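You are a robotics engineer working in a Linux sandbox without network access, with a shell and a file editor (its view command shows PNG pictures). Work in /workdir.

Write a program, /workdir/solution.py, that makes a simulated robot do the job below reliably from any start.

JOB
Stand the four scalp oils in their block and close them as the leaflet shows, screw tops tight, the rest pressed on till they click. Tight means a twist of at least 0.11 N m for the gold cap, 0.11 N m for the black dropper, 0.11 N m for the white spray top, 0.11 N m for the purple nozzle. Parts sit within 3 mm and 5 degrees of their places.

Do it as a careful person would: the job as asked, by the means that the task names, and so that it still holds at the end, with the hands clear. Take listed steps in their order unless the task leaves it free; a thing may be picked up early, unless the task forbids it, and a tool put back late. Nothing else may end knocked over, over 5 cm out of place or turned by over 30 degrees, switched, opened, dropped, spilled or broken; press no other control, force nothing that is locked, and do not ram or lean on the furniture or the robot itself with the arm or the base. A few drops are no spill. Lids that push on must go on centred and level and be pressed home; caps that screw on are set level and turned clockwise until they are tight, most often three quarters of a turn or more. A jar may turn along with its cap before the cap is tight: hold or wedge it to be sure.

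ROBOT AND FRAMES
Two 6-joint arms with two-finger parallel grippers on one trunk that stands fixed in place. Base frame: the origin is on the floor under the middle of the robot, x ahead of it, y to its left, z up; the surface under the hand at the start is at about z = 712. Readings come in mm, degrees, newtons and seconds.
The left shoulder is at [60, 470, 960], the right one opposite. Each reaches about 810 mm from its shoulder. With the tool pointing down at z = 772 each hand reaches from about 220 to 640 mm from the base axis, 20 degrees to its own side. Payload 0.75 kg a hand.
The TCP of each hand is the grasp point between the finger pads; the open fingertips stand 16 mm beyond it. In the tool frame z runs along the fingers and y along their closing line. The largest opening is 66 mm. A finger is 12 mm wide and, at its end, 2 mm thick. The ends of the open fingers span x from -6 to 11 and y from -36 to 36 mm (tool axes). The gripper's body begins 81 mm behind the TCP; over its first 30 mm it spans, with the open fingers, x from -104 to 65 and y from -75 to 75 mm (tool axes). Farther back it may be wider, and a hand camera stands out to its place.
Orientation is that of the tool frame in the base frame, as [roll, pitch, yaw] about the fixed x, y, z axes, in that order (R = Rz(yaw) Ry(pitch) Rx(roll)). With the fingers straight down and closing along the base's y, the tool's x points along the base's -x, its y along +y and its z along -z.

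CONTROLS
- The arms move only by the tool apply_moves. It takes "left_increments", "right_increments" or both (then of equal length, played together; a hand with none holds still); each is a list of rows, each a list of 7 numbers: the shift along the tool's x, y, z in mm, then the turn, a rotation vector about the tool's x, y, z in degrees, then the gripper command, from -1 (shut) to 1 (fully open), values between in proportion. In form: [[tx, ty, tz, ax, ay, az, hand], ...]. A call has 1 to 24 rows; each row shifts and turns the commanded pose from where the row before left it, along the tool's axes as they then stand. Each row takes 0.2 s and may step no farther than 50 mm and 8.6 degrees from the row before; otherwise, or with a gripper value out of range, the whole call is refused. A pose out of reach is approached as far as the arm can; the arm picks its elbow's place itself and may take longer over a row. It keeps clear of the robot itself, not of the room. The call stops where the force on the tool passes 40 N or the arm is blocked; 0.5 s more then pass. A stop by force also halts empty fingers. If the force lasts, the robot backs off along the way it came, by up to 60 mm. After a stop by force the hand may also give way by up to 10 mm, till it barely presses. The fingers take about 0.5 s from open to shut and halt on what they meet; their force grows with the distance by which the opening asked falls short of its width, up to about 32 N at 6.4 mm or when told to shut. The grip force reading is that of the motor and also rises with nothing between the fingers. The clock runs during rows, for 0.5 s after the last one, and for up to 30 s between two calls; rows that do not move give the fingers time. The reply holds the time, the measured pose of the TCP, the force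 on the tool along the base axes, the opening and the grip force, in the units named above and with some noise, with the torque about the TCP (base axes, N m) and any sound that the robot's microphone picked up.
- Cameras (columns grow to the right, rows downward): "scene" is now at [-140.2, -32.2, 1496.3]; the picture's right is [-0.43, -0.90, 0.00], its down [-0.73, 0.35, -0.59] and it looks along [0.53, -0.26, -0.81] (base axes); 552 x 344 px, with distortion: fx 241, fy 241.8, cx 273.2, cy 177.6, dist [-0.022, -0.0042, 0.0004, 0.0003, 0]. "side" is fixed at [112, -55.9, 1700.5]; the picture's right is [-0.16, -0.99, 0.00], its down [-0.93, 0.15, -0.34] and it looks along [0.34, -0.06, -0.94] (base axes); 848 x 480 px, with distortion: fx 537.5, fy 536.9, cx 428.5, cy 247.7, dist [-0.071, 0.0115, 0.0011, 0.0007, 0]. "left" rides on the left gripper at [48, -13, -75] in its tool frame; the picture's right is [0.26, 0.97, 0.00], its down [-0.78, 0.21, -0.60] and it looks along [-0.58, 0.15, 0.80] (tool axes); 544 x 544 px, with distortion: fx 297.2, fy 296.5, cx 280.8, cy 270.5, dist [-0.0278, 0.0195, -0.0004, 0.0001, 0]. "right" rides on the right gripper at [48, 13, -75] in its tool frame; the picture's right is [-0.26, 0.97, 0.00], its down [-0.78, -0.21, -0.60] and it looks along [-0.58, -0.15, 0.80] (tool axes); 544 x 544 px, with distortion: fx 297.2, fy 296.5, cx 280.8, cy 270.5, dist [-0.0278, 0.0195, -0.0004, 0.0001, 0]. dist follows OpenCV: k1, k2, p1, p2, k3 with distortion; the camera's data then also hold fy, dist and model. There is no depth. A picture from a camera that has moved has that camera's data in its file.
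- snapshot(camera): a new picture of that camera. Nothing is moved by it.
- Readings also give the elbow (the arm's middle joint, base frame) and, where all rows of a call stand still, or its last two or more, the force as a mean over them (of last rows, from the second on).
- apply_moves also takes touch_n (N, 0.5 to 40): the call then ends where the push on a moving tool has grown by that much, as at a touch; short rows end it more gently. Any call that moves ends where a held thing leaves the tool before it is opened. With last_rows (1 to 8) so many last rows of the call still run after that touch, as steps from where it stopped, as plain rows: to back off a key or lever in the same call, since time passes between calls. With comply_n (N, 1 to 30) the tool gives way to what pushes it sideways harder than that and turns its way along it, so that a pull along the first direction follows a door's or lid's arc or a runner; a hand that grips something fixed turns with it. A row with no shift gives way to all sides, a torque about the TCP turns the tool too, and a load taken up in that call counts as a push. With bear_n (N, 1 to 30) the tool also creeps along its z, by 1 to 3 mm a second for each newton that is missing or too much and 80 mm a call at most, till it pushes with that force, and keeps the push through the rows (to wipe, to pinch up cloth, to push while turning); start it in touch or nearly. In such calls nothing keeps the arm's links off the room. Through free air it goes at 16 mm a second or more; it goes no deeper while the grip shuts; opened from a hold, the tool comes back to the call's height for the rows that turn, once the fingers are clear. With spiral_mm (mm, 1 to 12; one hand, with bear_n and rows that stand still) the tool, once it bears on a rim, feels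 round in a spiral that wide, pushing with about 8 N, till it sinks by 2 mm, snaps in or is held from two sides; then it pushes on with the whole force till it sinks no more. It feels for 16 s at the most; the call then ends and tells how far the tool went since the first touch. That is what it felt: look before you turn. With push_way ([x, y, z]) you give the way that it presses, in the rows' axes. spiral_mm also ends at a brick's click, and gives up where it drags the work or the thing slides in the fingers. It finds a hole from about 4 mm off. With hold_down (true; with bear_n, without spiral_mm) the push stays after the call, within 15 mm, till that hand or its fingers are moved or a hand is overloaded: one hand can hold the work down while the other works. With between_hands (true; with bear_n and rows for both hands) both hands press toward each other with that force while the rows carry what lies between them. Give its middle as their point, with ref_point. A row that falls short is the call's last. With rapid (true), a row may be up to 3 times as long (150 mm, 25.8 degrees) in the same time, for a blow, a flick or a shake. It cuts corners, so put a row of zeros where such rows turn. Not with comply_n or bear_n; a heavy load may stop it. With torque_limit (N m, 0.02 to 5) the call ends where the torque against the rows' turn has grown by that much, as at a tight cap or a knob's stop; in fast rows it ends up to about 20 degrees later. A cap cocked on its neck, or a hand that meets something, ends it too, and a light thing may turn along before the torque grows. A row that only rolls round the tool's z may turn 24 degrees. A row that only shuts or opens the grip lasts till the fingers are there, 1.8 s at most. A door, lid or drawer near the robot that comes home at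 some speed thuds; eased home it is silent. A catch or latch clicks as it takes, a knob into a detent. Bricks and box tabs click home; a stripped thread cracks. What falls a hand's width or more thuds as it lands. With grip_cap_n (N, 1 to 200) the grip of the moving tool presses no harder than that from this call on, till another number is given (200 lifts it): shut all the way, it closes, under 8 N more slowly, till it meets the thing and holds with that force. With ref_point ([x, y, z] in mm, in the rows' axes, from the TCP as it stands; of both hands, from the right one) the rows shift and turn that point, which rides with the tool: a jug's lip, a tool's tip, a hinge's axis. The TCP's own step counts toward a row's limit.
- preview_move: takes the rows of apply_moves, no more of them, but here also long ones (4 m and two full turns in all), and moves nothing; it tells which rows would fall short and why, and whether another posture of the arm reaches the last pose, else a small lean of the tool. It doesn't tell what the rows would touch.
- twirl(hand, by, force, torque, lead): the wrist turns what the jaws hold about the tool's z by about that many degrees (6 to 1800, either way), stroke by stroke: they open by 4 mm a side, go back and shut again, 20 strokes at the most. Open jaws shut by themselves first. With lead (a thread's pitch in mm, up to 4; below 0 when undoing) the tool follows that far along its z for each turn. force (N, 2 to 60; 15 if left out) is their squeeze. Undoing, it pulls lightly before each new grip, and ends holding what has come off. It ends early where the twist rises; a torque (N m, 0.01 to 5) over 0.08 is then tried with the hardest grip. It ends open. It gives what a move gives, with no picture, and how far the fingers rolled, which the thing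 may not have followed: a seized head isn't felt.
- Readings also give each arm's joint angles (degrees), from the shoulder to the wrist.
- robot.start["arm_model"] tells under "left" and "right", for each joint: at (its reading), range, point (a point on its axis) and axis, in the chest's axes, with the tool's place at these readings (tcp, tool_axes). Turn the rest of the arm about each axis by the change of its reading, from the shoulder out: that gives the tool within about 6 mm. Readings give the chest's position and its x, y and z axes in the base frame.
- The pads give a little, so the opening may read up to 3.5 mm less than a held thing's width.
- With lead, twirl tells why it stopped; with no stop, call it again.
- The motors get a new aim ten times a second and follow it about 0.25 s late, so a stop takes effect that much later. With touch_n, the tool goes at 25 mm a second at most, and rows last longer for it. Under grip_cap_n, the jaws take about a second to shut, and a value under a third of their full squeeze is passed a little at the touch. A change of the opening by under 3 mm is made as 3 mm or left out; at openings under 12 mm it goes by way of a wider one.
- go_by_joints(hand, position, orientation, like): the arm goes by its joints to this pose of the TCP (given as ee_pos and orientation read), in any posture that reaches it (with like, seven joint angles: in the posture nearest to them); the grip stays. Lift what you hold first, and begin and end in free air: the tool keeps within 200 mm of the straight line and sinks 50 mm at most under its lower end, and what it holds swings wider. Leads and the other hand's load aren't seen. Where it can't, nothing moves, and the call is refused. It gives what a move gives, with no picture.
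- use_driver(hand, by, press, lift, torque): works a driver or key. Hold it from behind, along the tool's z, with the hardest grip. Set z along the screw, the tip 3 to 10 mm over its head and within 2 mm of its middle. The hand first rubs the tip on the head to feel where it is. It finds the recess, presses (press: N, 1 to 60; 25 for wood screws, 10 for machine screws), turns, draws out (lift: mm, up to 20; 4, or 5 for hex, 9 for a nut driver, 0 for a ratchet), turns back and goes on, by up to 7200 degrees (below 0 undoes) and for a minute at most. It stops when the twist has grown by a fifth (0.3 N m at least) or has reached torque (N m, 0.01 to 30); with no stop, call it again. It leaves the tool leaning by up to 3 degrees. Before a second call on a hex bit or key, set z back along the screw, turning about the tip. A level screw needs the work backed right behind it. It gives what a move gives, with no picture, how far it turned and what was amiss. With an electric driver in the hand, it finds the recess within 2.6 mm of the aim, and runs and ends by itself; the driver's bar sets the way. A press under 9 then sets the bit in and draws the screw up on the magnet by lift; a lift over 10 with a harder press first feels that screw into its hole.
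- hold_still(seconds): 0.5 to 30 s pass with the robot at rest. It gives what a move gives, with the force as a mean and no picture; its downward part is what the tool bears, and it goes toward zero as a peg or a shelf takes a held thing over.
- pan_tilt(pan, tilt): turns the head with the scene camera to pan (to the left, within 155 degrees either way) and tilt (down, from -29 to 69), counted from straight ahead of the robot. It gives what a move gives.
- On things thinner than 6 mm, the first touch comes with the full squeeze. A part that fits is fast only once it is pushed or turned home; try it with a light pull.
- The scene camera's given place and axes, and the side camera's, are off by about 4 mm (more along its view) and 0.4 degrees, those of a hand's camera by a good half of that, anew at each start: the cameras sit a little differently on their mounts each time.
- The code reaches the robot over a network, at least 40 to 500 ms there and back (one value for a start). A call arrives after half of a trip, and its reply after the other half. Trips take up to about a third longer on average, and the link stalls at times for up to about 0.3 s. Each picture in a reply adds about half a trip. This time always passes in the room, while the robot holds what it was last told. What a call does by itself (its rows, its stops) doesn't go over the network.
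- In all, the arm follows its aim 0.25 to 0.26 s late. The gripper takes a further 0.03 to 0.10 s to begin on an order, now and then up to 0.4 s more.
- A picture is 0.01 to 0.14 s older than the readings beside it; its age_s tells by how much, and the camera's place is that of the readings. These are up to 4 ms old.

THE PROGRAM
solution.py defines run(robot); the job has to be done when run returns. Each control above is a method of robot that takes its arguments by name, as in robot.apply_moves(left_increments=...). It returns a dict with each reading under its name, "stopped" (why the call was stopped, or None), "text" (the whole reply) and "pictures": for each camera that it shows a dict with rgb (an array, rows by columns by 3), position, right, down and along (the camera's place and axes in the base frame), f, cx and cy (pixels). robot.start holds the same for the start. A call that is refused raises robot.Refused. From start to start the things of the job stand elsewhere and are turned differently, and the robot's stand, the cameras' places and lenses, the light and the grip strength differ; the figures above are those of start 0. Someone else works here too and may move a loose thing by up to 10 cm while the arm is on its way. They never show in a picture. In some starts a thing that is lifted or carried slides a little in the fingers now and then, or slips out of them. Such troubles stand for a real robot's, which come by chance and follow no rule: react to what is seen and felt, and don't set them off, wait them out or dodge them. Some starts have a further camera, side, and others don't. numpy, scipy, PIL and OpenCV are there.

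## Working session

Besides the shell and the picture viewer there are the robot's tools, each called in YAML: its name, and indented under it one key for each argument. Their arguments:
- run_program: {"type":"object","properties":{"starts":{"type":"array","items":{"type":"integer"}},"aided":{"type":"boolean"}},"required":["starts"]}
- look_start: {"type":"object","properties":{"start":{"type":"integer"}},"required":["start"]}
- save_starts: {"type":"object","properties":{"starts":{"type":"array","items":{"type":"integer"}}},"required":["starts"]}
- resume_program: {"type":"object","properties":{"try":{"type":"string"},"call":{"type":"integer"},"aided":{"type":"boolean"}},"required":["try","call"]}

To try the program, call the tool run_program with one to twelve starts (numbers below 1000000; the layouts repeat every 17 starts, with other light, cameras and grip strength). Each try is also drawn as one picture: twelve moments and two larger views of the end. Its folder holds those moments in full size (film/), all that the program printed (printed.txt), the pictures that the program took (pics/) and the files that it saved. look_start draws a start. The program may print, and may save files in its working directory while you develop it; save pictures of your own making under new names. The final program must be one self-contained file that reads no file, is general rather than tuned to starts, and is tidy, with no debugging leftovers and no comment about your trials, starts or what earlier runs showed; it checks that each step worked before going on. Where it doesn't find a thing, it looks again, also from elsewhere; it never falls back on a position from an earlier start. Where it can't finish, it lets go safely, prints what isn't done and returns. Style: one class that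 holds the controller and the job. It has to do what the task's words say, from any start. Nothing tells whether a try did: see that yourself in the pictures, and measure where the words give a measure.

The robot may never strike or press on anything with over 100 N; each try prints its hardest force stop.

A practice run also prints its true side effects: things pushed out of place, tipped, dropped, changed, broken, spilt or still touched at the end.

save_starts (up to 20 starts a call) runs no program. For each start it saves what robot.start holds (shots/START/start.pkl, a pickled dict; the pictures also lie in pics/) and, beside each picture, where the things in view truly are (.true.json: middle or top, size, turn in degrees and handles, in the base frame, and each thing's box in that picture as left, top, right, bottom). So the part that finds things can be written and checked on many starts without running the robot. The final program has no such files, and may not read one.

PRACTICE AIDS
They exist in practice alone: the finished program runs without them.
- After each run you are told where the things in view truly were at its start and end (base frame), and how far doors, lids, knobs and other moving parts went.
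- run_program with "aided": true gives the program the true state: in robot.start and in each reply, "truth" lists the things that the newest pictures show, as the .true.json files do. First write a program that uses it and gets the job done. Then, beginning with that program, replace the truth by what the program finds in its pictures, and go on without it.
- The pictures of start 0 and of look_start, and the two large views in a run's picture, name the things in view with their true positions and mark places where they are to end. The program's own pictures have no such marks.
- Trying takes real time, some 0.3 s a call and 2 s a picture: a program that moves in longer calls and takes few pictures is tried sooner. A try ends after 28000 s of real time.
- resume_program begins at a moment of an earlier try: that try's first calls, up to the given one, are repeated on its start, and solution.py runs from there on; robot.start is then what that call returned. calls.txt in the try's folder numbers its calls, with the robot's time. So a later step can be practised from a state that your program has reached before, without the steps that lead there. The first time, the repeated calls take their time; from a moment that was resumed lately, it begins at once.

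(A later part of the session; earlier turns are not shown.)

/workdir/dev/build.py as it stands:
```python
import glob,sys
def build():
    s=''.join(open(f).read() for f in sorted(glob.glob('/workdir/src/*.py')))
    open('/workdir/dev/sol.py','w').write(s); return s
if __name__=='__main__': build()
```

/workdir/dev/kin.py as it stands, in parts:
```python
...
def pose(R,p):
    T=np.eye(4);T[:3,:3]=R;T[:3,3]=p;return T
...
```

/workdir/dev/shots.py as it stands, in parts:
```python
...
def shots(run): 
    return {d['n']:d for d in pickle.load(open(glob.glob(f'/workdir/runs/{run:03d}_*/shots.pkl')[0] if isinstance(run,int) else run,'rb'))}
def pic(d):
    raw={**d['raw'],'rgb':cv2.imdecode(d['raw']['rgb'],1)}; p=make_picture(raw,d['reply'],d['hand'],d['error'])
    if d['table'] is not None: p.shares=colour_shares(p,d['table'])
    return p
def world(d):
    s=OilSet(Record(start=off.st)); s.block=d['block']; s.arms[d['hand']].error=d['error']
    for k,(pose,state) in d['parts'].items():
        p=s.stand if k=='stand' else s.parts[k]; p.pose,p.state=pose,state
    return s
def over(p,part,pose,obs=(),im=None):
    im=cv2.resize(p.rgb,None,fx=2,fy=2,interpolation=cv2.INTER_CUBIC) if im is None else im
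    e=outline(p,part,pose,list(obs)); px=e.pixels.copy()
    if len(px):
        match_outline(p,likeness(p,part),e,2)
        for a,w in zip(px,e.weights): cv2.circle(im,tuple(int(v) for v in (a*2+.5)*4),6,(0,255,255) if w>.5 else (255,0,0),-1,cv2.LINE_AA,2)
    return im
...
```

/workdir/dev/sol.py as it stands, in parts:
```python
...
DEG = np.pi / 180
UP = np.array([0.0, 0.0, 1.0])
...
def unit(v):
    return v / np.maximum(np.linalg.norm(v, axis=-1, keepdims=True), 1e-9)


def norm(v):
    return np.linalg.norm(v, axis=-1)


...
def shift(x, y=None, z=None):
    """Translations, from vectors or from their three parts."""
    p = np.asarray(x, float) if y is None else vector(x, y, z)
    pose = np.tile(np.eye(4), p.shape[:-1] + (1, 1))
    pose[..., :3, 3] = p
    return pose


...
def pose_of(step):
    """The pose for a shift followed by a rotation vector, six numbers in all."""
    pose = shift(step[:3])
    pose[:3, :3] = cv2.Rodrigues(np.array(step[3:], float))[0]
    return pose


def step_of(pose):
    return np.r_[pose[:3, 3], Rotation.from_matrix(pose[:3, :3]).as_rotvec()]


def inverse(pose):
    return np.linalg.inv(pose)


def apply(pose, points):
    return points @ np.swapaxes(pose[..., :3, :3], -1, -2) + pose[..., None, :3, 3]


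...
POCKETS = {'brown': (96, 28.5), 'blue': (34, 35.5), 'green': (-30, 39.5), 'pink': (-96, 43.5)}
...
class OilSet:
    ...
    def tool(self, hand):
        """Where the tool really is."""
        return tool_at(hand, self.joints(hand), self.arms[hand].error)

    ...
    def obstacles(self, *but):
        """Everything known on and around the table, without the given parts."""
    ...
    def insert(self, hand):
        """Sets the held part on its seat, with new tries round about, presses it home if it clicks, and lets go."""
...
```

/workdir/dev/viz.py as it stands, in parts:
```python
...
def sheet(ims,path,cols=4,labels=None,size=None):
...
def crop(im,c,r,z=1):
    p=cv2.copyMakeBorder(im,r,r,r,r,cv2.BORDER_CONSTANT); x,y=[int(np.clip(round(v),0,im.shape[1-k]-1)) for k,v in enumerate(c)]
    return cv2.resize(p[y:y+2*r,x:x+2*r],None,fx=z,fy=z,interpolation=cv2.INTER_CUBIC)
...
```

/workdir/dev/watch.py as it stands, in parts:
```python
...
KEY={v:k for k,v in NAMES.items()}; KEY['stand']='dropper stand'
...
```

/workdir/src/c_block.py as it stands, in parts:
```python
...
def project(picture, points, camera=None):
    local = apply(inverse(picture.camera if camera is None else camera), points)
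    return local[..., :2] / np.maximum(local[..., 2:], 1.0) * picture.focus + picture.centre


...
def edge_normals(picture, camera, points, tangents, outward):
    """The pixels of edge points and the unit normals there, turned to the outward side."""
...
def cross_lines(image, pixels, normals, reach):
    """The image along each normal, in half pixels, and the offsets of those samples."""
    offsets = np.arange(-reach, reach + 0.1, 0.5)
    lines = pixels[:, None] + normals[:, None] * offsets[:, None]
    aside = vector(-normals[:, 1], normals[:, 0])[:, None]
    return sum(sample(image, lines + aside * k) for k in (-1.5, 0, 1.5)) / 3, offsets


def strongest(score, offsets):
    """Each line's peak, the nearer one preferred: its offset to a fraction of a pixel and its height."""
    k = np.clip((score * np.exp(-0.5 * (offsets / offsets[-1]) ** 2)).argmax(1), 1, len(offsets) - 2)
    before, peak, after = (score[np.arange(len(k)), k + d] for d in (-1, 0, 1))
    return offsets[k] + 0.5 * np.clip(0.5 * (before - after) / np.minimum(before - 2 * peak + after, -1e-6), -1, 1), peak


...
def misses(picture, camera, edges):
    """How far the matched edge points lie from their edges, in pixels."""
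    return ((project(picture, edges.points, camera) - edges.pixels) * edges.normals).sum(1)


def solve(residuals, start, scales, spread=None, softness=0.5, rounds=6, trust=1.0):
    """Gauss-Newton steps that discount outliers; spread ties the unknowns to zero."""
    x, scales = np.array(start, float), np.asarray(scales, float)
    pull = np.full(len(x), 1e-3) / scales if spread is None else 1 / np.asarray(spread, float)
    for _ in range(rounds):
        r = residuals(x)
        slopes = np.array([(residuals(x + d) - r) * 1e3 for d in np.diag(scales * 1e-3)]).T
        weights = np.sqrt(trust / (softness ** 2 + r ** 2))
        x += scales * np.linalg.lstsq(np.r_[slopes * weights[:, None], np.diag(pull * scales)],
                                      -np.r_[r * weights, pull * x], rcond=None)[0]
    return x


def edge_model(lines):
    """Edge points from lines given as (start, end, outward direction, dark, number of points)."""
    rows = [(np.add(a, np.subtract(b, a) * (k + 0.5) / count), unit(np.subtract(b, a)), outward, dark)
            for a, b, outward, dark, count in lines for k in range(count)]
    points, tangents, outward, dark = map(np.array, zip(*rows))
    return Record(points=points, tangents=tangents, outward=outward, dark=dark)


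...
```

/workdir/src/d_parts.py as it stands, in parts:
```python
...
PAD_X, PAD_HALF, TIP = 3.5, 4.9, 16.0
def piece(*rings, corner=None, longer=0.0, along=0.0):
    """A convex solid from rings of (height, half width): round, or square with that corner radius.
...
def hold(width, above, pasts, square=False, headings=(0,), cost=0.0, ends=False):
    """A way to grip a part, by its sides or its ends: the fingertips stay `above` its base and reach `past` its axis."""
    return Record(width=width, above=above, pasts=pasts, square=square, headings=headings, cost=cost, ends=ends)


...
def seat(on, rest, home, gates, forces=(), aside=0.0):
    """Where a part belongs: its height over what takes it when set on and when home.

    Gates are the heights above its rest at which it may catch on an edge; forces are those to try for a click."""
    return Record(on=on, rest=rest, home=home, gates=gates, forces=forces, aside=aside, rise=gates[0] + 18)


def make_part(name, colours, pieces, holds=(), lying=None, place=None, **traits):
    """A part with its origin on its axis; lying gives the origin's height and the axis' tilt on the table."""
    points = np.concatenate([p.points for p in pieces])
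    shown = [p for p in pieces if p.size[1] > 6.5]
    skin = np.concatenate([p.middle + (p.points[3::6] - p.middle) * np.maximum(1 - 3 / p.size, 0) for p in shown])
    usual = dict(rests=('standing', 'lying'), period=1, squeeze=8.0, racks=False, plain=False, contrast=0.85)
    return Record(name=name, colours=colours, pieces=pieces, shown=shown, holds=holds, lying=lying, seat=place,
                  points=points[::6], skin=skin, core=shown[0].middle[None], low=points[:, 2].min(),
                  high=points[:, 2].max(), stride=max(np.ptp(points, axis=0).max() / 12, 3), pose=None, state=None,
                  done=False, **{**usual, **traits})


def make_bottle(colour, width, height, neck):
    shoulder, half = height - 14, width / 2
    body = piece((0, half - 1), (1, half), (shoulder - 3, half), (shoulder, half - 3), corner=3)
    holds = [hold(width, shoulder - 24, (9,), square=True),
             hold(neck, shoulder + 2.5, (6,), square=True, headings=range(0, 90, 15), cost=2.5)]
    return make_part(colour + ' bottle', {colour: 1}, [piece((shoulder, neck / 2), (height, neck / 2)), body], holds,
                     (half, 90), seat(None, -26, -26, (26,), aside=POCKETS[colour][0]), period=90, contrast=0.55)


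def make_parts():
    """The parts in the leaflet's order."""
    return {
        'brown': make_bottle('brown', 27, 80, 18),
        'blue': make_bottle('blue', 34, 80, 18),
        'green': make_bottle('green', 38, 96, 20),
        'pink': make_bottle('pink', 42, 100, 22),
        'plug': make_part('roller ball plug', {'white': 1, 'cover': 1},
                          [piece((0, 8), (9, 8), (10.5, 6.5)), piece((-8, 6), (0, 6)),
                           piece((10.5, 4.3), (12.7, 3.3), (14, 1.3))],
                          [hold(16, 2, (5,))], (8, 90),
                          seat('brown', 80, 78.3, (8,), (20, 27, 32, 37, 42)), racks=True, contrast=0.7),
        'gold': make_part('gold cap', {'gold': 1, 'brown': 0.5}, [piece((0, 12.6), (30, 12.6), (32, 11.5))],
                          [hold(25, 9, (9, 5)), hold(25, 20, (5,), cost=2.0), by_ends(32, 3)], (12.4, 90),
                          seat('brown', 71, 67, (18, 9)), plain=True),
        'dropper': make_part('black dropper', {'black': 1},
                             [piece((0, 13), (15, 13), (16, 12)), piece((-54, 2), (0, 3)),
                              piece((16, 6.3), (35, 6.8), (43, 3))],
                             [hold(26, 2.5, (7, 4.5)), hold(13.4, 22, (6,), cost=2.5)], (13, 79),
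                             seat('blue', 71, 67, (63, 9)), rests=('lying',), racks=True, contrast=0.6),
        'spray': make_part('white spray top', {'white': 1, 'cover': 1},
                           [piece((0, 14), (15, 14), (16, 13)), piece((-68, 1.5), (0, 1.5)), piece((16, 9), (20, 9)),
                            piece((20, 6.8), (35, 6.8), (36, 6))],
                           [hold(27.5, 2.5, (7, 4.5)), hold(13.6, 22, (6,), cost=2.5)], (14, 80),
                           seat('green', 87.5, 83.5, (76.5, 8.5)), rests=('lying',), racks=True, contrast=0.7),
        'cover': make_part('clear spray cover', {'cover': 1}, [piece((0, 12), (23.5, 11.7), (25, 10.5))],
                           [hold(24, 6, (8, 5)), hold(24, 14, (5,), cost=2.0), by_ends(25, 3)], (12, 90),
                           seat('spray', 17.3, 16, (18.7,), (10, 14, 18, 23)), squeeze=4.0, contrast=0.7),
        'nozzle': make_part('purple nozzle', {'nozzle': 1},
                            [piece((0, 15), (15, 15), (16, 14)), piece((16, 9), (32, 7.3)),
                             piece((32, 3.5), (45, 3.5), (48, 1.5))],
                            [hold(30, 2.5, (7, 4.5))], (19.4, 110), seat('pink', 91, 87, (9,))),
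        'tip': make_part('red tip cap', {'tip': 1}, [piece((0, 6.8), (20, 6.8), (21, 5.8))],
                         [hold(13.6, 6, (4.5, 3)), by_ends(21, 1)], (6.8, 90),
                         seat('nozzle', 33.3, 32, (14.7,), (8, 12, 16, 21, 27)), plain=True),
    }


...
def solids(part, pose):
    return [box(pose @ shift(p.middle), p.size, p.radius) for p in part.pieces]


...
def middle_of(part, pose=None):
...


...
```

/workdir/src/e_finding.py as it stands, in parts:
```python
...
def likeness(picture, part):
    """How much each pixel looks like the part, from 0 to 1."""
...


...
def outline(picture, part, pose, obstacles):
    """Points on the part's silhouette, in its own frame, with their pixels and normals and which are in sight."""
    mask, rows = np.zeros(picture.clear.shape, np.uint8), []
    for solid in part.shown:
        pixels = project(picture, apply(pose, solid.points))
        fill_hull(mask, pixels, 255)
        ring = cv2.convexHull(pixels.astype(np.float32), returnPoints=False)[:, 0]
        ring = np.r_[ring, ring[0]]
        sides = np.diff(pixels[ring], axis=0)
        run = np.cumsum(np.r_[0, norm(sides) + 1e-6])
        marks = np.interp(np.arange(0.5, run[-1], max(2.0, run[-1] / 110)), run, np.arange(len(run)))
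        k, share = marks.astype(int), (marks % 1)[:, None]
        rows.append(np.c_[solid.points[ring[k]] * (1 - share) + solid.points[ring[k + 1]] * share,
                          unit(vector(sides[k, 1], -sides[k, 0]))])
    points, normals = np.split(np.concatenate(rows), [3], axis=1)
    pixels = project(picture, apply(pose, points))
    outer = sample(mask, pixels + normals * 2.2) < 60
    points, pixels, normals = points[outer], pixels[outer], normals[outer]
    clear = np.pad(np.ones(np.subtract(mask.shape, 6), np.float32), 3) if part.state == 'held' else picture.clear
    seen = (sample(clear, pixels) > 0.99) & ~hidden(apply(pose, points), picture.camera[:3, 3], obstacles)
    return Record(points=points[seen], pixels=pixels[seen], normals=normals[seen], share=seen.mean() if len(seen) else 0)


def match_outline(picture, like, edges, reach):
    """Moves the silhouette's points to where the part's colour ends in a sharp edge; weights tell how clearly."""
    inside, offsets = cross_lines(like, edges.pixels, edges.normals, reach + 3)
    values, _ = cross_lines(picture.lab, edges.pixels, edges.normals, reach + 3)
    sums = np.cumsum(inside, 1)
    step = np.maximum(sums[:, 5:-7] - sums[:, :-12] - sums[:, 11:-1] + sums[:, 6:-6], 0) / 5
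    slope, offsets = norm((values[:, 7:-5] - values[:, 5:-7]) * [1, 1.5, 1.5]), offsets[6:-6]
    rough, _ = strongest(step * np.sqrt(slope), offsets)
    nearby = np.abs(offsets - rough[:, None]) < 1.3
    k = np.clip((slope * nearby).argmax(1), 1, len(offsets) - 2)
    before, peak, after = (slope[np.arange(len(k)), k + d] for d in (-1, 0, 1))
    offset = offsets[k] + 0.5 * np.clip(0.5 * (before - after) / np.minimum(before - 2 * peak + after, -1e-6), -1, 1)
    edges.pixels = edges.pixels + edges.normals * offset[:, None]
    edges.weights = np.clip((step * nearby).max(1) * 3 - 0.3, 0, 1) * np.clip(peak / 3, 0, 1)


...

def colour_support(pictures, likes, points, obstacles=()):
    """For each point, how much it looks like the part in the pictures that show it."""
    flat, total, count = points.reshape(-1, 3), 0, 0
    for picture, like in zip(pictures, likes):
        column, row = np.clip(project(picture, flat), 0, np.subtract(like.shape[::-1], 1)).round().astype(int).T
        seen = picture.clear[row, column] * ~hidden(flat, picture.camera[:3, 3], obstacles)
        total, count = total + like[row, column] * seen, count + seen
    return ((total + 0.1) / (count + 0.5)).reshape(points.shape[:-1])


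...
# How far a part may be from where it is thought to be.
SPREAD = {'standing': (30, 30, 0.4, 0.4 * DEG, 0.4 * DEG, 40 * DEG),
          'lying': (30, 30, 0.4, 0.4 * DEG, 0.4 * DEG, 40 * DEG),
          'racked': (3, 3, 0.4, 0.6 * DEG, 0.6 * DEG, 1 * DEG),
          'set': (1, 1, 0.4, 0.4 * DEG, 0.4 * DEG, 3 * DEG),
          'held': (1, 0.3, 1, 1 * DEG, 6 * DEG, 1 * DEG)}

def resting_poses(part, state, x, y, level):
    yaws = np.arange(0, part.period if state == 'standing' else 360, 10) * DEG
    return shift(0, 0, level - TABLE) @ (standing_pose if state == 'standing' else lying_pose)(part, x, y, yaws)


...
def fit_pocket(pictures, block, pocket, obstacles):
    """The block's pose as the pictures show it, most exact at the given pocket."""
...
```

View /workdir/tmp/a.png

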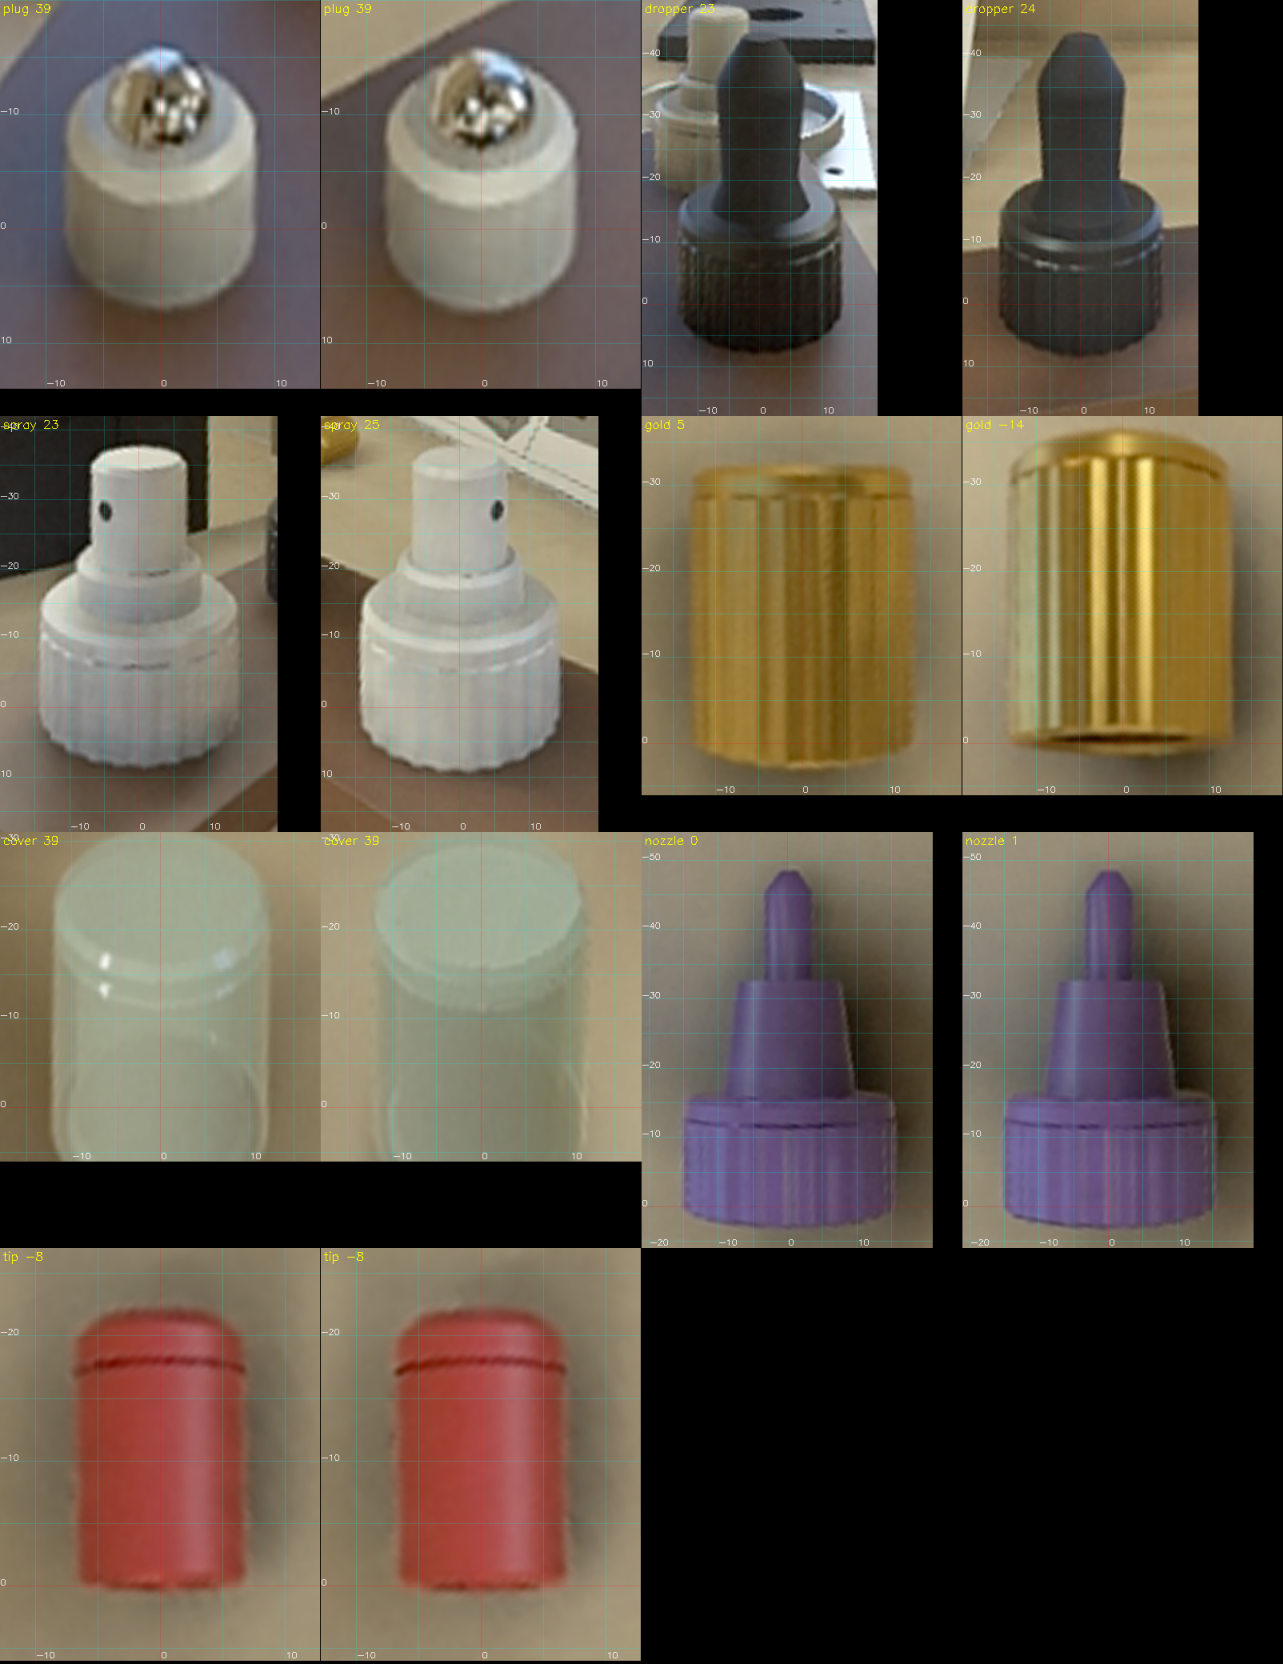

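```bash
cd /workdir; python3 - <<'E'
exec(open('tmp/ed.py').read()) if False else None
open('tmp/ed.py','w').write('''
def sub(p,*pairs):
    s=open(p).read()
    for a,b in zip(pairs[::2],pairs[1::2]):
        assert s.count(a)==1,(p,a,s.count(a)); s=s.replace(a,b)
    open(p,'w').write(s)
def cut(p,a,b,new):
    s=open(p).read(); i=s.index(a); j=s.index(b,i) if b else len(s); open(p,'w').write(s[:i]+new+s[j:])
''')
exec(open('tmp/ed.py').read())
cut('src/d_parts.py','def make_bottle','def make_parts','''def label_edges(half, across, low, high):
    """The rims of the labels on a bottle's four faces; their outward side is the label's."""
    lines = []
    for face in np.array([(1, 0, 0), (0, 1, 0), (-1, 0, 0), (0, -1, 0)]):
        middle, side = face * half, np.cross(UP, face)
        for s, z in ((-1, high), (1, low)):
            lines += [(middle + side * (1 - across) + UP * z, middle + side * (across - 1) + UP * z, UP * s, False, 12),
                      (middle + side * s * across + UP * (low + 1), middle + side * s * across + UP * (high - 1), -side * s,
                       False, 12)]
    edges = edge_model(lines)
    edges.faces = np.trunc(edges.points * [1, 1, 0] / (half - 0.1))
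    return edges


def make_bottle(colour, width, height, neck, label, edge=3.0):
    shoulder, half = height - 14, width / 2
    rounding = [(edge * (1 - np.cos(a)), half - edge * (1 - np.sin(a))) for a in np.array([0, 30, 60, 90]) * DEG]
    body = piece(*rounding, *[(shoulder - z, r) for z, r in rounding], corner=edge)
    holds = [hold(width, shoulder - 24, (9,), square=True),
             hold(neck, shoulder + 2.5, (6,), square=True, headings=range(0, 90, 15), cost=2.5)]
    return make_part(colour + ' bottle', {colour: 1}, [piece((shoulder, neck / 2), (height, neck / 2)), body], holds,
                     (half, 90), seat(None, -26, -26, (26,), aside=POCKETS[colour][0]), period=90, contrast=0.6,
                     marks=label_edges(half + 0.1, *label))


''')
sub('src/d_parts.py',"27, 80, 18)","27, 80, 18, (9.7, 31, 54.5))","34, 80, 18)","34, 80, 18, (13.3, 31, 55))","38, 96, 20)","38, 96, 20, (15.2, 33, 69))","42, 100, 22)","42, 100, 22, (17.3, 33, 72))",
"racks=False, plain=False, contrast=0.85)","racks=False, plain=False, contrast=0.85, marks=None)")
sub('src/e_finding.py',"""    points, pixels, normals = points[outer], pixels[outer], normals[outer]
""","""    points, pixels, normals = points[outer], pixels[outer], normals[outer]
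    if part.marks is not None:
        marks, camera = part.marks, inverse(pose) @ picture.camera
        front = (unit(camera[:3, 3] - marks.points) * marks.faces).sum(1) > 0.12
        more = edge_normals(picture, camera, marks.points[front], marks.tangents[front], marks.outward[front])
        points, pixels, normals = np.r_[points, marks.points[front]], np.r_[pixels, more[0]], np.r_[normals, more[1]]
""")
E
python3 dev/build.py
cat > tmp/t15.py <<'E'
import sys; sys.path.insert(0,'dev')
from shots import *
from scipy.optimize import least_squares
def bottle(c):
    def f(v):
        w,h,n,a,lo,hi,e,sh,lab=v; p=make_bottle(c,w,sh+14,n,(a,lo,hi),e); p.pieces[0]=piece((sh,n/2),(h-.5,n/2),(h,n/2-.5)); p.shown=p.pieces; p.marks=label_edges(w/2+lab,a,lo,hi); return p
    return f
def rings(k,spec):
    def f(v):
        p=make_parts()[k]; p.shown=[piece(*[(eval(str(z),dict(v=v)),eval(str(r),dict(v=v))) for z,r in pc]) for pc in spec]; return p
    return f
M={'brown':(bottle('brown'),[27,80,18,9.7,31,54.5,3,66,.1]),'blue':(bottle('blue'),[34,80,18,13.3,31,55,3,66,.1]),'green':(bottle('green'),[38,96,20,15.2,33,69,3,82,.1]),'pink':(bottle('pink'),[42,100,22,17.3,33,72,3,86,.1]),
'plug':(rings('plug',[[(0,'v[0]'),('v[1]','v[0]'),('v[2]','v[3]')],[('v[5]+v[4]*%f'%np.sin(a*DEG),'v[4]*%f'%np.cos(a*DEG)) for a in (10,35,60,80)]]),[8,8.5,10,6.3,4.5,9.5]),
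'gold':(rings('gold',[[(0,'v[0]'),('v[1]','v[0]'),('v[2]','v[3]')]]),[12.6,30.5,32,11.5]),
'dropper':(rings('dropper',[[(0,'v[0]'),('v[1]','v[0]'),('v[2]','v[3]')],[('v[2]','v[4]'),('v[5]','v[6]'),('v[7]','v[8]')]]),[13,14.5,16,11.5,6.3,34,6.8,42,3]),
'spray':(rings('spray',[[(0,'v[0]'),('v[1]','v[0]'),('v[2]','v[3]')],[('v[2]','v[4]'),('v[5]','v[4]')],[('v[5]','v[6]'),('v[7]','v[6]'),('v[8]','v[9]')]]),[14,14.5,16,12.5,9,20,6.8,35,36,6]),
'cover':(rings('cover',[[(0,'v[0]'),('v[1]','v[4]'),('v[2]','v[3]')]]),[12,23.5,25,10.5,11.7]),
'nozzle':(rings('nozzle',[[(0,'v[0]'),('v[1]','v[0]'),('v[2]','v[3]')],[('v[2]','v[4]'),('v[5]','v[6]')],[('v[5]','v[7]'),('v[8]','v[7]'),('v[9]','v[10]')]]),[15,15,16,14,9,32,7.3,3.5,45,48,1.5]),
'tip':(rings('tip',[[(0,'v[0]'),('v[1]','v[0]'),('v[2]','v[3]')]]),[6.8,19.5,21,5.5])}
S=shots(23)
for k in sys.argv[1:] or M:
    make,v0=M[k]; v0=np.array(v0,float); D=[d for d in S.values() if d['stage']=='model '+k]; s=world(D[0]); T=s.parts[k].pose; obs=s.obstacles(s.parts[k]); P=[pic(d) for d in D]; n=len(v0)
    x=np.r_[v0,np.zeros(6+6*len(P))]; sig=np.r_[[1.]*n,3,3,1.5,.5*DEG,.5*DEG,3*DEG,np.tile([.3,.3,.3,.15*DEG,.15*DEG,.15*DEG],len(P))]; x0=x.copy()
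    poses=lambda x:[shift(middle_of(s.parts[k]))@pose_of(x[n+6+6*i:n+12+6*i]+x[n:n+6])@shift(-middle_of(s.parts[k]))@T for i in range(len(P))]
    for reach in (5,3,2,2):
        part=make(x[:n]); E=[]
        for p,Ti in zip(P,poses(x)):
            e=outline(p,part,Ti,obs); px=e.pixels.copy()
            if len(px)<5: E.append(None); continue
            match_outline(p,likeness(p,part),e,reach)
            sup=np.array([(project(p,apply(Ti,q.points))@e.normals.T).max(0)-(px*e.normals).sum(1) for q in part.shown]); e.piece=np.abs(sup).argmin(0); e.mark=np.full(len(px),-1)
            if part.marks is not None:
                d=norm(e.points[:,None]-part.marks.points); e.mark=np.where(d.min(1)<1e-6,d.argmin(1),-1)
            E.append(e)
        def res(x):
            part=make(x[:n]); r=[]
            for p,Ti,e in zip(P,poses(x),E):
                if e is None: continue
                sup=np.array([(project(p,apply(Ti,q.points))@e.normals.T).max(0) for q in part.shown])[e.piece,np.arange(len(e.piece))]
                if part.marks is not None: sup=np.where(e.mark>=0,(project(p,apply(Ti,part.marks.points[e.mark]))*e.normals).sum(1),sup)
                r.append(sup-(e.pixels*e.normals).sum(1))
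            return np.concatenate(r)
        w=np.concatenate([e.weights for e in E if e is not None])
        x=x0+solve(lambda y:res(x0+y),x-x0,sig,sig,reach/5,2,w*.15)
    r=res(x); print(k,'was',v0,'\n   now',x[:n],'pose',x[n:n+3],'med %.2f'%np.median(np.abs(r[w>.5])),'good %.2f'%np.mean(w*(abs(r)<1.2)))
E
python3 tmp/t15.py
```

```text
brown was [27.  80.  18.   9.7 31.  54.5  3.  66.   0.1] 
   now [26.19 79.31 17.34  9.59 31.75 54.66  3.42 65.24  0.47] pose [-0.7   0.12  1.13] med 0.14 good 0.71
blue was [34.  80.  18.  13.3 31.  55.   3.  66.   0.1] 
   now [32.96 79.56 17.65 13.16 32.06 54.98  3.37 65.32  0.66] pose [-0.32 -0.39  0.87] med 0.13 good 0.60
green was [38.  96.  20.  15.2 33.  69.   3.  82.   0.1] 
   now [37.09 95.63 19.81 15.08 34.07 69.07  3.35 81.44  0.59] pose [ 0.23  0.61 -0.13] med 0.14 good 0.77
pink was [ 42.  100.   22.   17.3  33.   72.    3.   86.    0.1] 
   now [ 41.36 100.17  21.78  17.09  34.91  72.92   3.61  85.92   0.44] pose [-0.17 -0.32  0.52] med 0.13 good 0.73
plug was [ 8.   8.5 10.   6.3  4.5  9.5] 
   now [8.18 8.61 9.92 6.24 4.7  9.64] pose [-0.12 -0.45  0.62] med 0.07 good 0.94
gold was [12.6 30.5 32.  11.5] 
   now [12.84 30.   31.63 11.4 ] pose [ 0.04 -0.   -0.42] med 0.16 good 0.97
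dropper was [13.  14.5 16.  11.5  6.3 34.   6.8 42.   3. ] 
   now [13.06 14.39 16.14 11.8   6.3  36.03  6.94 42.94  3.01] pose [-0.08 -0.21  0.36] med 0.15 good 0.83
spray was [14.  14.5 16.  12.5  9.  20.   6.8 35.  36.   6. ] 
   now [14.15 14.45 16.12 12.73  9.   21.01  6.79 34.68 35.93  5.58] pose [ 0.02 -0.31  0.62] med 0.13 good 0.97
cover was [12.  23.5 25.  10.5 11.7] 
   now [11.06 23.61 25.42 11.31 11.93] pose [-0.03  0.13 -0.95] med 0.25 good 0.67
nozzle was [15.  15.  16.  14.   9.  32.   7.3  3.5 45.  48.   1.5] 
   now [15.01 14.31 15.38 14.39  9.3  32.33  6.54  3.41 44.92 48.04  1.35] pose [ 0.32 -0.08  0.28] med 0.19 good 0.97
tip was [ 6.8 19.5 21.   5.5] 
   now [ 6.64 19.05 20.59  5.19] pose [ 1.39 -0.57  0.62] med 0.14 good 0.98
```

```bash
cd /workdir; python3 - <<'E'
exec(open('tmp/ed.py').read())
cut('src/d_parts.py','def make_bottle','    holds = [hold(width, sh','''def make_bottle(colour, width, height, neck, label):
    shoulder, half, edge = height - 14, width / 2, 3.4
    rounding = [(edge * (1 - np.cos(a)), half - 0.4 - edge * (1 - np.sin(a))) for a in np.array([0, 30, 60, 90]) * DEG]
    body = piece(*rounding, *[(shoulder - 0.2 - z, r) for z, r in rounding], corner=edge)
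    top = piece((shoulder, neck / 2 - 0.15), (height - 0.5, neck / 2 - 0.15), (height, neck / 2 - 0.65))
''')
sub('src/d_parts.py',"[piece((shoulder, neck / 2), (height, neck / 2)), body], holds,\n                     (half, 90), seat(None, -26, -26, (26,), aside=POCKETS[colour][0]), period=90, contrast=0.6,\n                     marks=label_edges(half + 0.1, *label))",
"[top, body], holds, (half, 90),\n                     seat(None, -26, -26, (26,), aside=POCKETS[colour][0]), period=90, contrast=0.65,\n                     marks=label_edges(half + 0.12, half - 3.9, *label))",
"(9.7, 31, 54.5)","(32.4, 55.3)","(13.3, 31, 55)","(32.4, 55.3)","(15.2, 33, 69)","(34.4, 69.4)","(17.3, 33, 72)","(34.8, 72.7)",
"piece((0, 8), (9, 8), (10.5, 6.5))","piece((0, 8.15), (8.6, 8.15), (10, 6.2))","piece((10.5, 4.3), (12.7, 3.3), (14, 1.3))","piece((10.4, 4.5), (12.2, 3.8), (13.6, 2.3), (14.1, 0.8))",
"piece((0, 12.6), (30, 12.6), (32, 11.5))","piece((0, 12.8), (30.2, 12.8), (31.8, 11.4))",
"piece((0, 13), (15, 13), (16, 12))","piece((0, 13.05), (14.4, 13.05), (16.1, 11.8))","(35, 6.8), (43, 3))","(36, 6.9), (43, 3))",
"piece((0, 14), (15, 14), (16, 13)), piece((-68, 1.5), (0, 1.5)), piece((16, 9), (20, 9)),\n                            piece((20, 6.8), (35, 6.8), (36, 6))",
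"piece((0, 14.15), (14.5, 14.15), (16.1, 12.7)), piece((-68, 1.5), (0, 1.5)),\n                            piece((16, 9), (21, 9)), piece((21, 6.8), (34.7, 6.8), (36, 5.6))",
"piece((0, 12), (23.5, 11.7), (25, 10.5))","piece((0, 11.8), (23.5, 11.8), (25, 11))",
"piece((0, 15), (15, 15), (16, 14)), piece((16, 9), (32, 7.3)),\n                             piece((32, 3.5), (45, 3.5), (48, 1.5))","piece((0, 15), (14.5, 15), (15.7, 14.2)), piece((15.7, 9.3), (32.3, 6.6)),\n                             piece((32.3, 3.4), (45, 3.4), (48, 1.4))",
"piece((0, 6.8), (20, 6.8), (21, 5.8))","piece((0, 6.65), (19.2, 6.65), (20.8, 5.2))")
sub('src/c_block.py','''def solve(residuals, start, scales, spread=None, softness=0.5, rounds=6, trust=1.0):
    """Gauss-Newton steps that discount outliers; spread ties the unknowns to zero."""
    x, scales = np.array(start, float), np.asarray(scales, float)
    pull = np.full(len(x), 1e-3) / scales if spread is None else 1 / np.asarray(spread, float)
    for _ in range(rounds):
        r = residuals(x)
''','''def solve(residuals, start, scales, spread=None, softness=0.5, rounds=6, trust=1.0, slack=0.0):
    """Gauss-Newton steps that discount outliers; spread ties the unknowns to zero, with slack less so from afar."""
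    x, scales = np.array(start, float), np.asarray(scales, float)
    for _ in range(rounds):
        r, pull = residuals(x), 1 / np.hypot(1e3 * scales if spread is None else spread, slack * x)
''')
cut('src/e_finding.py','def match_outline','def colour_support','''def match_outline(picture, like, edges, reach, doubt=0.0):
    """Moves the silhouette's points to where the part's colour ends in a sharp edge; weights tell how clearly.

    With doubt in the colours, a sharp edge of any colour counts for that much."""
    inside, offsets = cross_lines(like, edges.pixels, edges.normals, reach + 3)
    values, _ = cross_lines(picture.lab, edges.pixels, edges.normals, reach + 3)
    sums = np.cumsum(inside, 1)
    step = (sums[:, 5:-7] - sums[:, :-12] - sums[:, 11:-1] + sums[:, 6:-6]) / 5
    step = np.maximum(np.maximum(step, doubt * (0.3 + step)), 0)
    slope, offsets = norm((values[:, 7:-5] - values[:, 5:-7]) * [1, 1.5, 1.5]), offsets[6:-6]
    rough, _ = strongest(step * np.sqrt(slope), offsets)
    nearby = np.abs(offsets - rough[:, None]) < 1.3
    k = np.clip((slope * nearby).argmax(1), 1, len(offsets) - 2)
    before, peak, after = (slope[np.arange(len(k)), k + d] for d in (-1, 0, 1))
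    offset = offsets[k] + 0.5 * np.clip(0.5 * (before - after) / np.minimum(before - 2 * peak + after, -1e-6), -1, 1)
    edges.pixels = edges.pixels + edges.normals * offset[:, None]
    edges.weights = np.clip(np.maximum((step * nearby).max(1) * 3 - 0.3, doubt), 0, 1) * np.clip(peak / 3, 0, 1)


def fit_part(pictures, part, pose, spread, obstacles, frame=None, reaches=(9, 5, 3, 2), doubt=0.0, start=None):
    """Fits the part's silhouette to the pictures. The pose may give by spread along and about the frame's axes.

    Gives the pose, how well the visible silhouette fits (about 1 at best), and how many whole ones were visible."""
    frame = shift(middle_of(part, pose)) if frame is None else frame
    x = np.zeros(6) if start is None else step_of(inverse(frame) @ start @ inverse(pose) @ frame)
    local, likes = inverse(frame) @ pose, [likeness(picture, part) for picture in pictures]
    for reach in reaches:
        views = [(p, like, outline(p, part, frame @ pose_of(x) @ local, obstacles)) for p, like in zip(pictures, likes)]
        views = [view for view in views if len(view[2].points) > 5]
        if not views:
            return Record(pose=pose, support=0.0, sight=0.0)
        for view in views:
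            match_outline(*view, reach, doubt)
        weights = np.concatenate([edges.weights for _, _, edges in views])

        def residuals(x):
            back = inverse(frame @ pose_of(x) @ local)
            return np.concatenate([misses(picture, back @ picture.camera, edges) for picture, _, edges in views])

        trust = weights * min(15 * len(views) / (weights.sum() + 1), 0.3)
        x = solve(residuals, x, [1, 1, 1, DEG, DEG, DEG], np.multiply(spread, (reach / 2) ** 1.5), reach / 5, 4, trust, 0.4)
    support = np.mean(weights * (np.abs(residuals(x)) < 1.2)) / part.contrast
    return Record(pose=frame @ pose_of(x) @ local, support=support, sight=sum(edges.share for _, _, edges in views))


''')
cut('src/e_finding.py',"SPREAD = {","def resting_poses","""SPREAD = {'standing': (12, 12, 0.5, 0.2 * DEG, 0.2 * DEG, 15 * DEG),
          'lying': (12, 12, 0.5, 0.2 * DEG, 0.2 * DEG, 15 * DEG),
          'racked': (2, 2, 0.5, 0.3 * DEG, 0.3 * DEG, 1 * DEG),
          'set': (0.6, 0.6, 0.3, 0.3 * DEG, 0.3 * DEG, 1.5 * DEG),
          'held': (0.7, 0.4, 0.7, 0.6 * DEG, 1.2 * DEG, 0.6 * DEG)}


""")
E
python3 dev/build.py
cat > tmp/t16.py <<'E'
import sys; sys.path.insert(0,'dev')
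from shots import *
S=shots(int(sys.argv[1])); lo,hi=map(int,sys.argv[2:4]); first={}; last={}; ims=[]; lab=[]
for n,d in S.items():
    if not d['load'] or not lo<=n<=hi: continue
    k=d['load'][0]; s=world(d); part=s.parts[k]; p=pic(d); pads=p.tool@shift(PAD_X,0,8); taken=first.setdefault(k,d['load'][2])
    f=fit_part([p],part,p.tool@taken,SPREAD['held'],[],pads,(10,6,3,2,2),.6,p.tool@last.get(k,taken)); last[k]=inverse(p.tool)@f.pose
    W=s.block@inverse(shift(446,90,746)); t=d['seen'].get(KEY[k]); b=fit_pocket([p],s.block,0,s.obstacles()[1:]+solids(part,f.pose))
    Wl=b@inverse(s.block)@W; e=(inverse(Wl)@f.pose@[0,0,(part.low+part.high)/2,1])[:3]-t['centre'] if t else ''
    print(n,k,'s%.2f'%f.support,(step_of(inverse(pads)@f.pose@inverse(p.tool@taken)@pads)/[1,1,1,DEG,DEG,DEG]).round(1),np.round(e,1),'tilt %.1f'%(np.arccos(f.pose[2,2])/DEG),t and t['tilt'])
    c=project(p,middle_of(part,f.pose)[None])[0]; r=60 if k in('plug','tip') else 150; ims.append(viz.crop(over(p,part,f.pose),c*2,r*2,150/r)); lab.append(n)
viz.sheet(ims[:18],'tmp/a.png',6,lab,size=260)
E
python3 tmp/t16.py 22 170 310; python3 tmp/t16.py 22 440 590
```

```text
176 brown s1.13 [ 0.2  0.2 -1.2 -0.4  1.2  1. ] [ 0.6 -0.1 -0.4] tilt 1.4 1
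178 brown s1.09 [ 0.3  0.2 -1.2 -0.4  1.2  1. ] [0.6 0.2 0.4] tilt 1.6 1
180 brown s1.10 [ 0.2  0.2 -1.2 -0.4  1.1  1. ] [-0.1  0.   0.4] tilt 1.4 1
183 brown s1.09 [ 0.2  0.1 -1.2 -0.3  1.3  0.9] [ 1.1 -0.3 -0.3] tilt 1.4 1
199 brown s1.05 [ 0.2  0.2 -1.1 -0.2  1.4  0.8] [ 0.7 -0.2 -0.2] tilt 0.4 1
221 blue s1.19 [ 0.4  0.1 -0.8  0.8  0.7  0.6] [0.2 0.7 0.3] tilt 1.1 1
223 blue s1.19 [ 0.4  0.2 -0.8  0.7  0.7  0.6] [0.6 0.8 0.6] tilt 1.2 1
225 blue s1.20 [ 0.4  0.1 -0.9  0.8  0.6  0.6] [0.3 0.7 0.2] tilt 1.0 1
228 blue s1.17 [ 0.4  0.1 -0.9  0.8  0.7  0.5] [0.  0.1 0.1] tilt 1.5 1
244 blue s0.90 [ 0.3  0.3 -0.8  0.3  0.5  0.6] [ 0.3 -0.4  0.6] tilt 1.2 1
261 green s0.94 [ 0.6 -0.  -1.  -0.1  1.  -0.6] [0.1 0.6 0.6] tilt 1.5 1
263 green s0.96 [ 0.6 -0.  -1.1 -0.2  0.9 -0.7] [-0.   0.3  1.1] tilt 1.7 2
265 green s0.98 [ 0.7 -0.1 -1.2  0.4  0.8 -0.5] [ 0.2 -0.2  0.2] tilt 1.6 2
268 green s0.97 [ 0.6 -0.1 -1.  -0.   1.  -0.6] [0.7 0.5 0.3] tilt 2.1 2
278 green s0.98 [ 0.5 -0.1 -1.2 -0.2  2.7 -0.5] [ 0.  0. -0.] tilt 4.2 4
281 green s0.97 [ 0.4 -0.1 -1.2 -0.1  2.8 -0.4] [ 0.4 -0.3  0.2] tilt 2.9 3
283 green s0.99 [ 0.5 -0.1 -1.2  0.2  2.7 -0.3] [0.  0.3 0.1] tilt 3.0 3
285 green s1.08 [ 0.5  0.  -1.3 -0.5  2.7 -0.6] [-0.   0.6  1. ] tilt 3.2 3
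293 green s0.97 [ 0.4 -0.1 -1.1 -0.2  2.9 -0.4] [-0.1  0.4  0.5] tilt 1.8 2
303 green s0.99 [ 0.3 -0.1 -1.2 -0.4  4.2 -0.3] [0.6 0.4 0.2] tilt 3.5 3
306 green s1.04 [ 0.3 -0.1 -1.3 -0.2  4.1 -0.3] [ 1.  -0.1 -0.3] tilt 2.7 3
308 green s1.00 [ 0.3 -0.1 -1.3 -0.   4.1 -0.2] [ 0.3 -0.2  0.2] tilt 3.0 3
310 green s0.99 [ 0.3 -0.  -1.4 -0.4  4.2 -0.4] [-0.2  0.2  0.2] tilt 3.0 3
442 green s0.57 [-0.6 -0.3 -1.2 -0.3 -0.2  0.1] [-0.3 -5.8 -0. ] tilt 11.1 3
455 green s0.63 [-1.2 -0.1 -2.5  0.2  0.5  0. ] [-0.4 -5.6  0.8] tilt 11.3 2
477 pink s1.43 [ 1.6  0.1 -1.8 -0.3  0.2  0.1] [0.5 0.9 0.9] tilt 0.7 1
479 pink s1.54 [ 1.6  0.  -1.8 -0.4  0.4  0.2] [0.4 0.  1.6] tilt 0.9 1
481 pink s1.50 [ 1.7  0.  -1.8 -0.6  0.6  0. ] [ 0.  -0.3  1.7] tilt 1.1 1
489 pink s1.36 [ 1.5  0.2 -1.5 -0.7  0.3  0.1] [0.5 0.1 1. ] tilt 1.1 1
503 pink s1.45 [ 1.6  0.1 -1.8 -0.4  0.6 -0. ] [0.2 0.4 1.1] tilt 0.2 0
525 plug s0.70 [-2.9  0.9  7.  -0.3  0.4 -0.2] [-2.1 -3.  -7.3] tilt 0.5 0
527 plug s0.92 [-3.   0.8  6.8 -0.2  0.8 -0.2] [-2.7 -2.5 -8.7] tilt 0.7 0
529 plug s0.79 [-2.4  0.5  5.6 -0.3  1.  -0.2] [-1.4 -2.  -5.2] tilt 0.9 0
532 plug s0.72 [-2.7  0.5  6.2 -0.3  1.3 -0.2] [-0.9 -2.6 -6.3] tilt 1.0 2
542 plug s0.75 [-3.6  1.1  8.5 -0.2  0.9 -0.2] [-2.  -3.4 -9.3] tilt 2.0 7
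545 plug s0.55 [ 0.3  0.3  4.2 -0.2  0.4 -0.2] [-1.  -3.7 -3.8] tilt 4.3 11
547 plug s0.60 [ 1.7  1.1  1.3 -0.1  0.1 -0.1] [-1.9 -1.5 -0.1] tilt 4.8 11
549 plug s0.79 [-3.3  0.9  7.9 -0.2  0.8 -0.2] [-4.2 -2.9 -9.3] tilt 3.8 11
552 plug s0.86 [-3.9  1.2  9.3 -0.2  1.1 -0.2] [ -1.6  -1.2 -10.1] tilt 8.0 16
566 plug s0.79 [-3.8  1.1  9.  -0.2  0.7 -0.1] [-1.6 -2.2 -9.8] tilt 7.8 17
570 plug s0.58 [-0.7 -0.6  0.3  0.1  0.4  0. ] [ 1.1 -1.1 -4.1] tilt 9.1 51
572 plug s0.57 [-0.8 -0.6  0.3  0.   0.5  0. ] [ 0.9 -1.3 -4.5] tilt 9.0 51
574 plug s0.40 [-0.8 -0.  -0.  -0.   0.4 -0. ] [ 0.6 -0.6 -3.2] tilt 9.3 51
577 plug s0.51 [-0.6 -0.5  0.2  0.   0.2  0. ] [ 1.6  1.5 -3.1] tilt 26.2 68
585 plug s0.52 [-0.3 -0.5  0.2 -0.   0.3 -0. ] [-0.2 -2.3 -3. ] tilt 5.9 39
```

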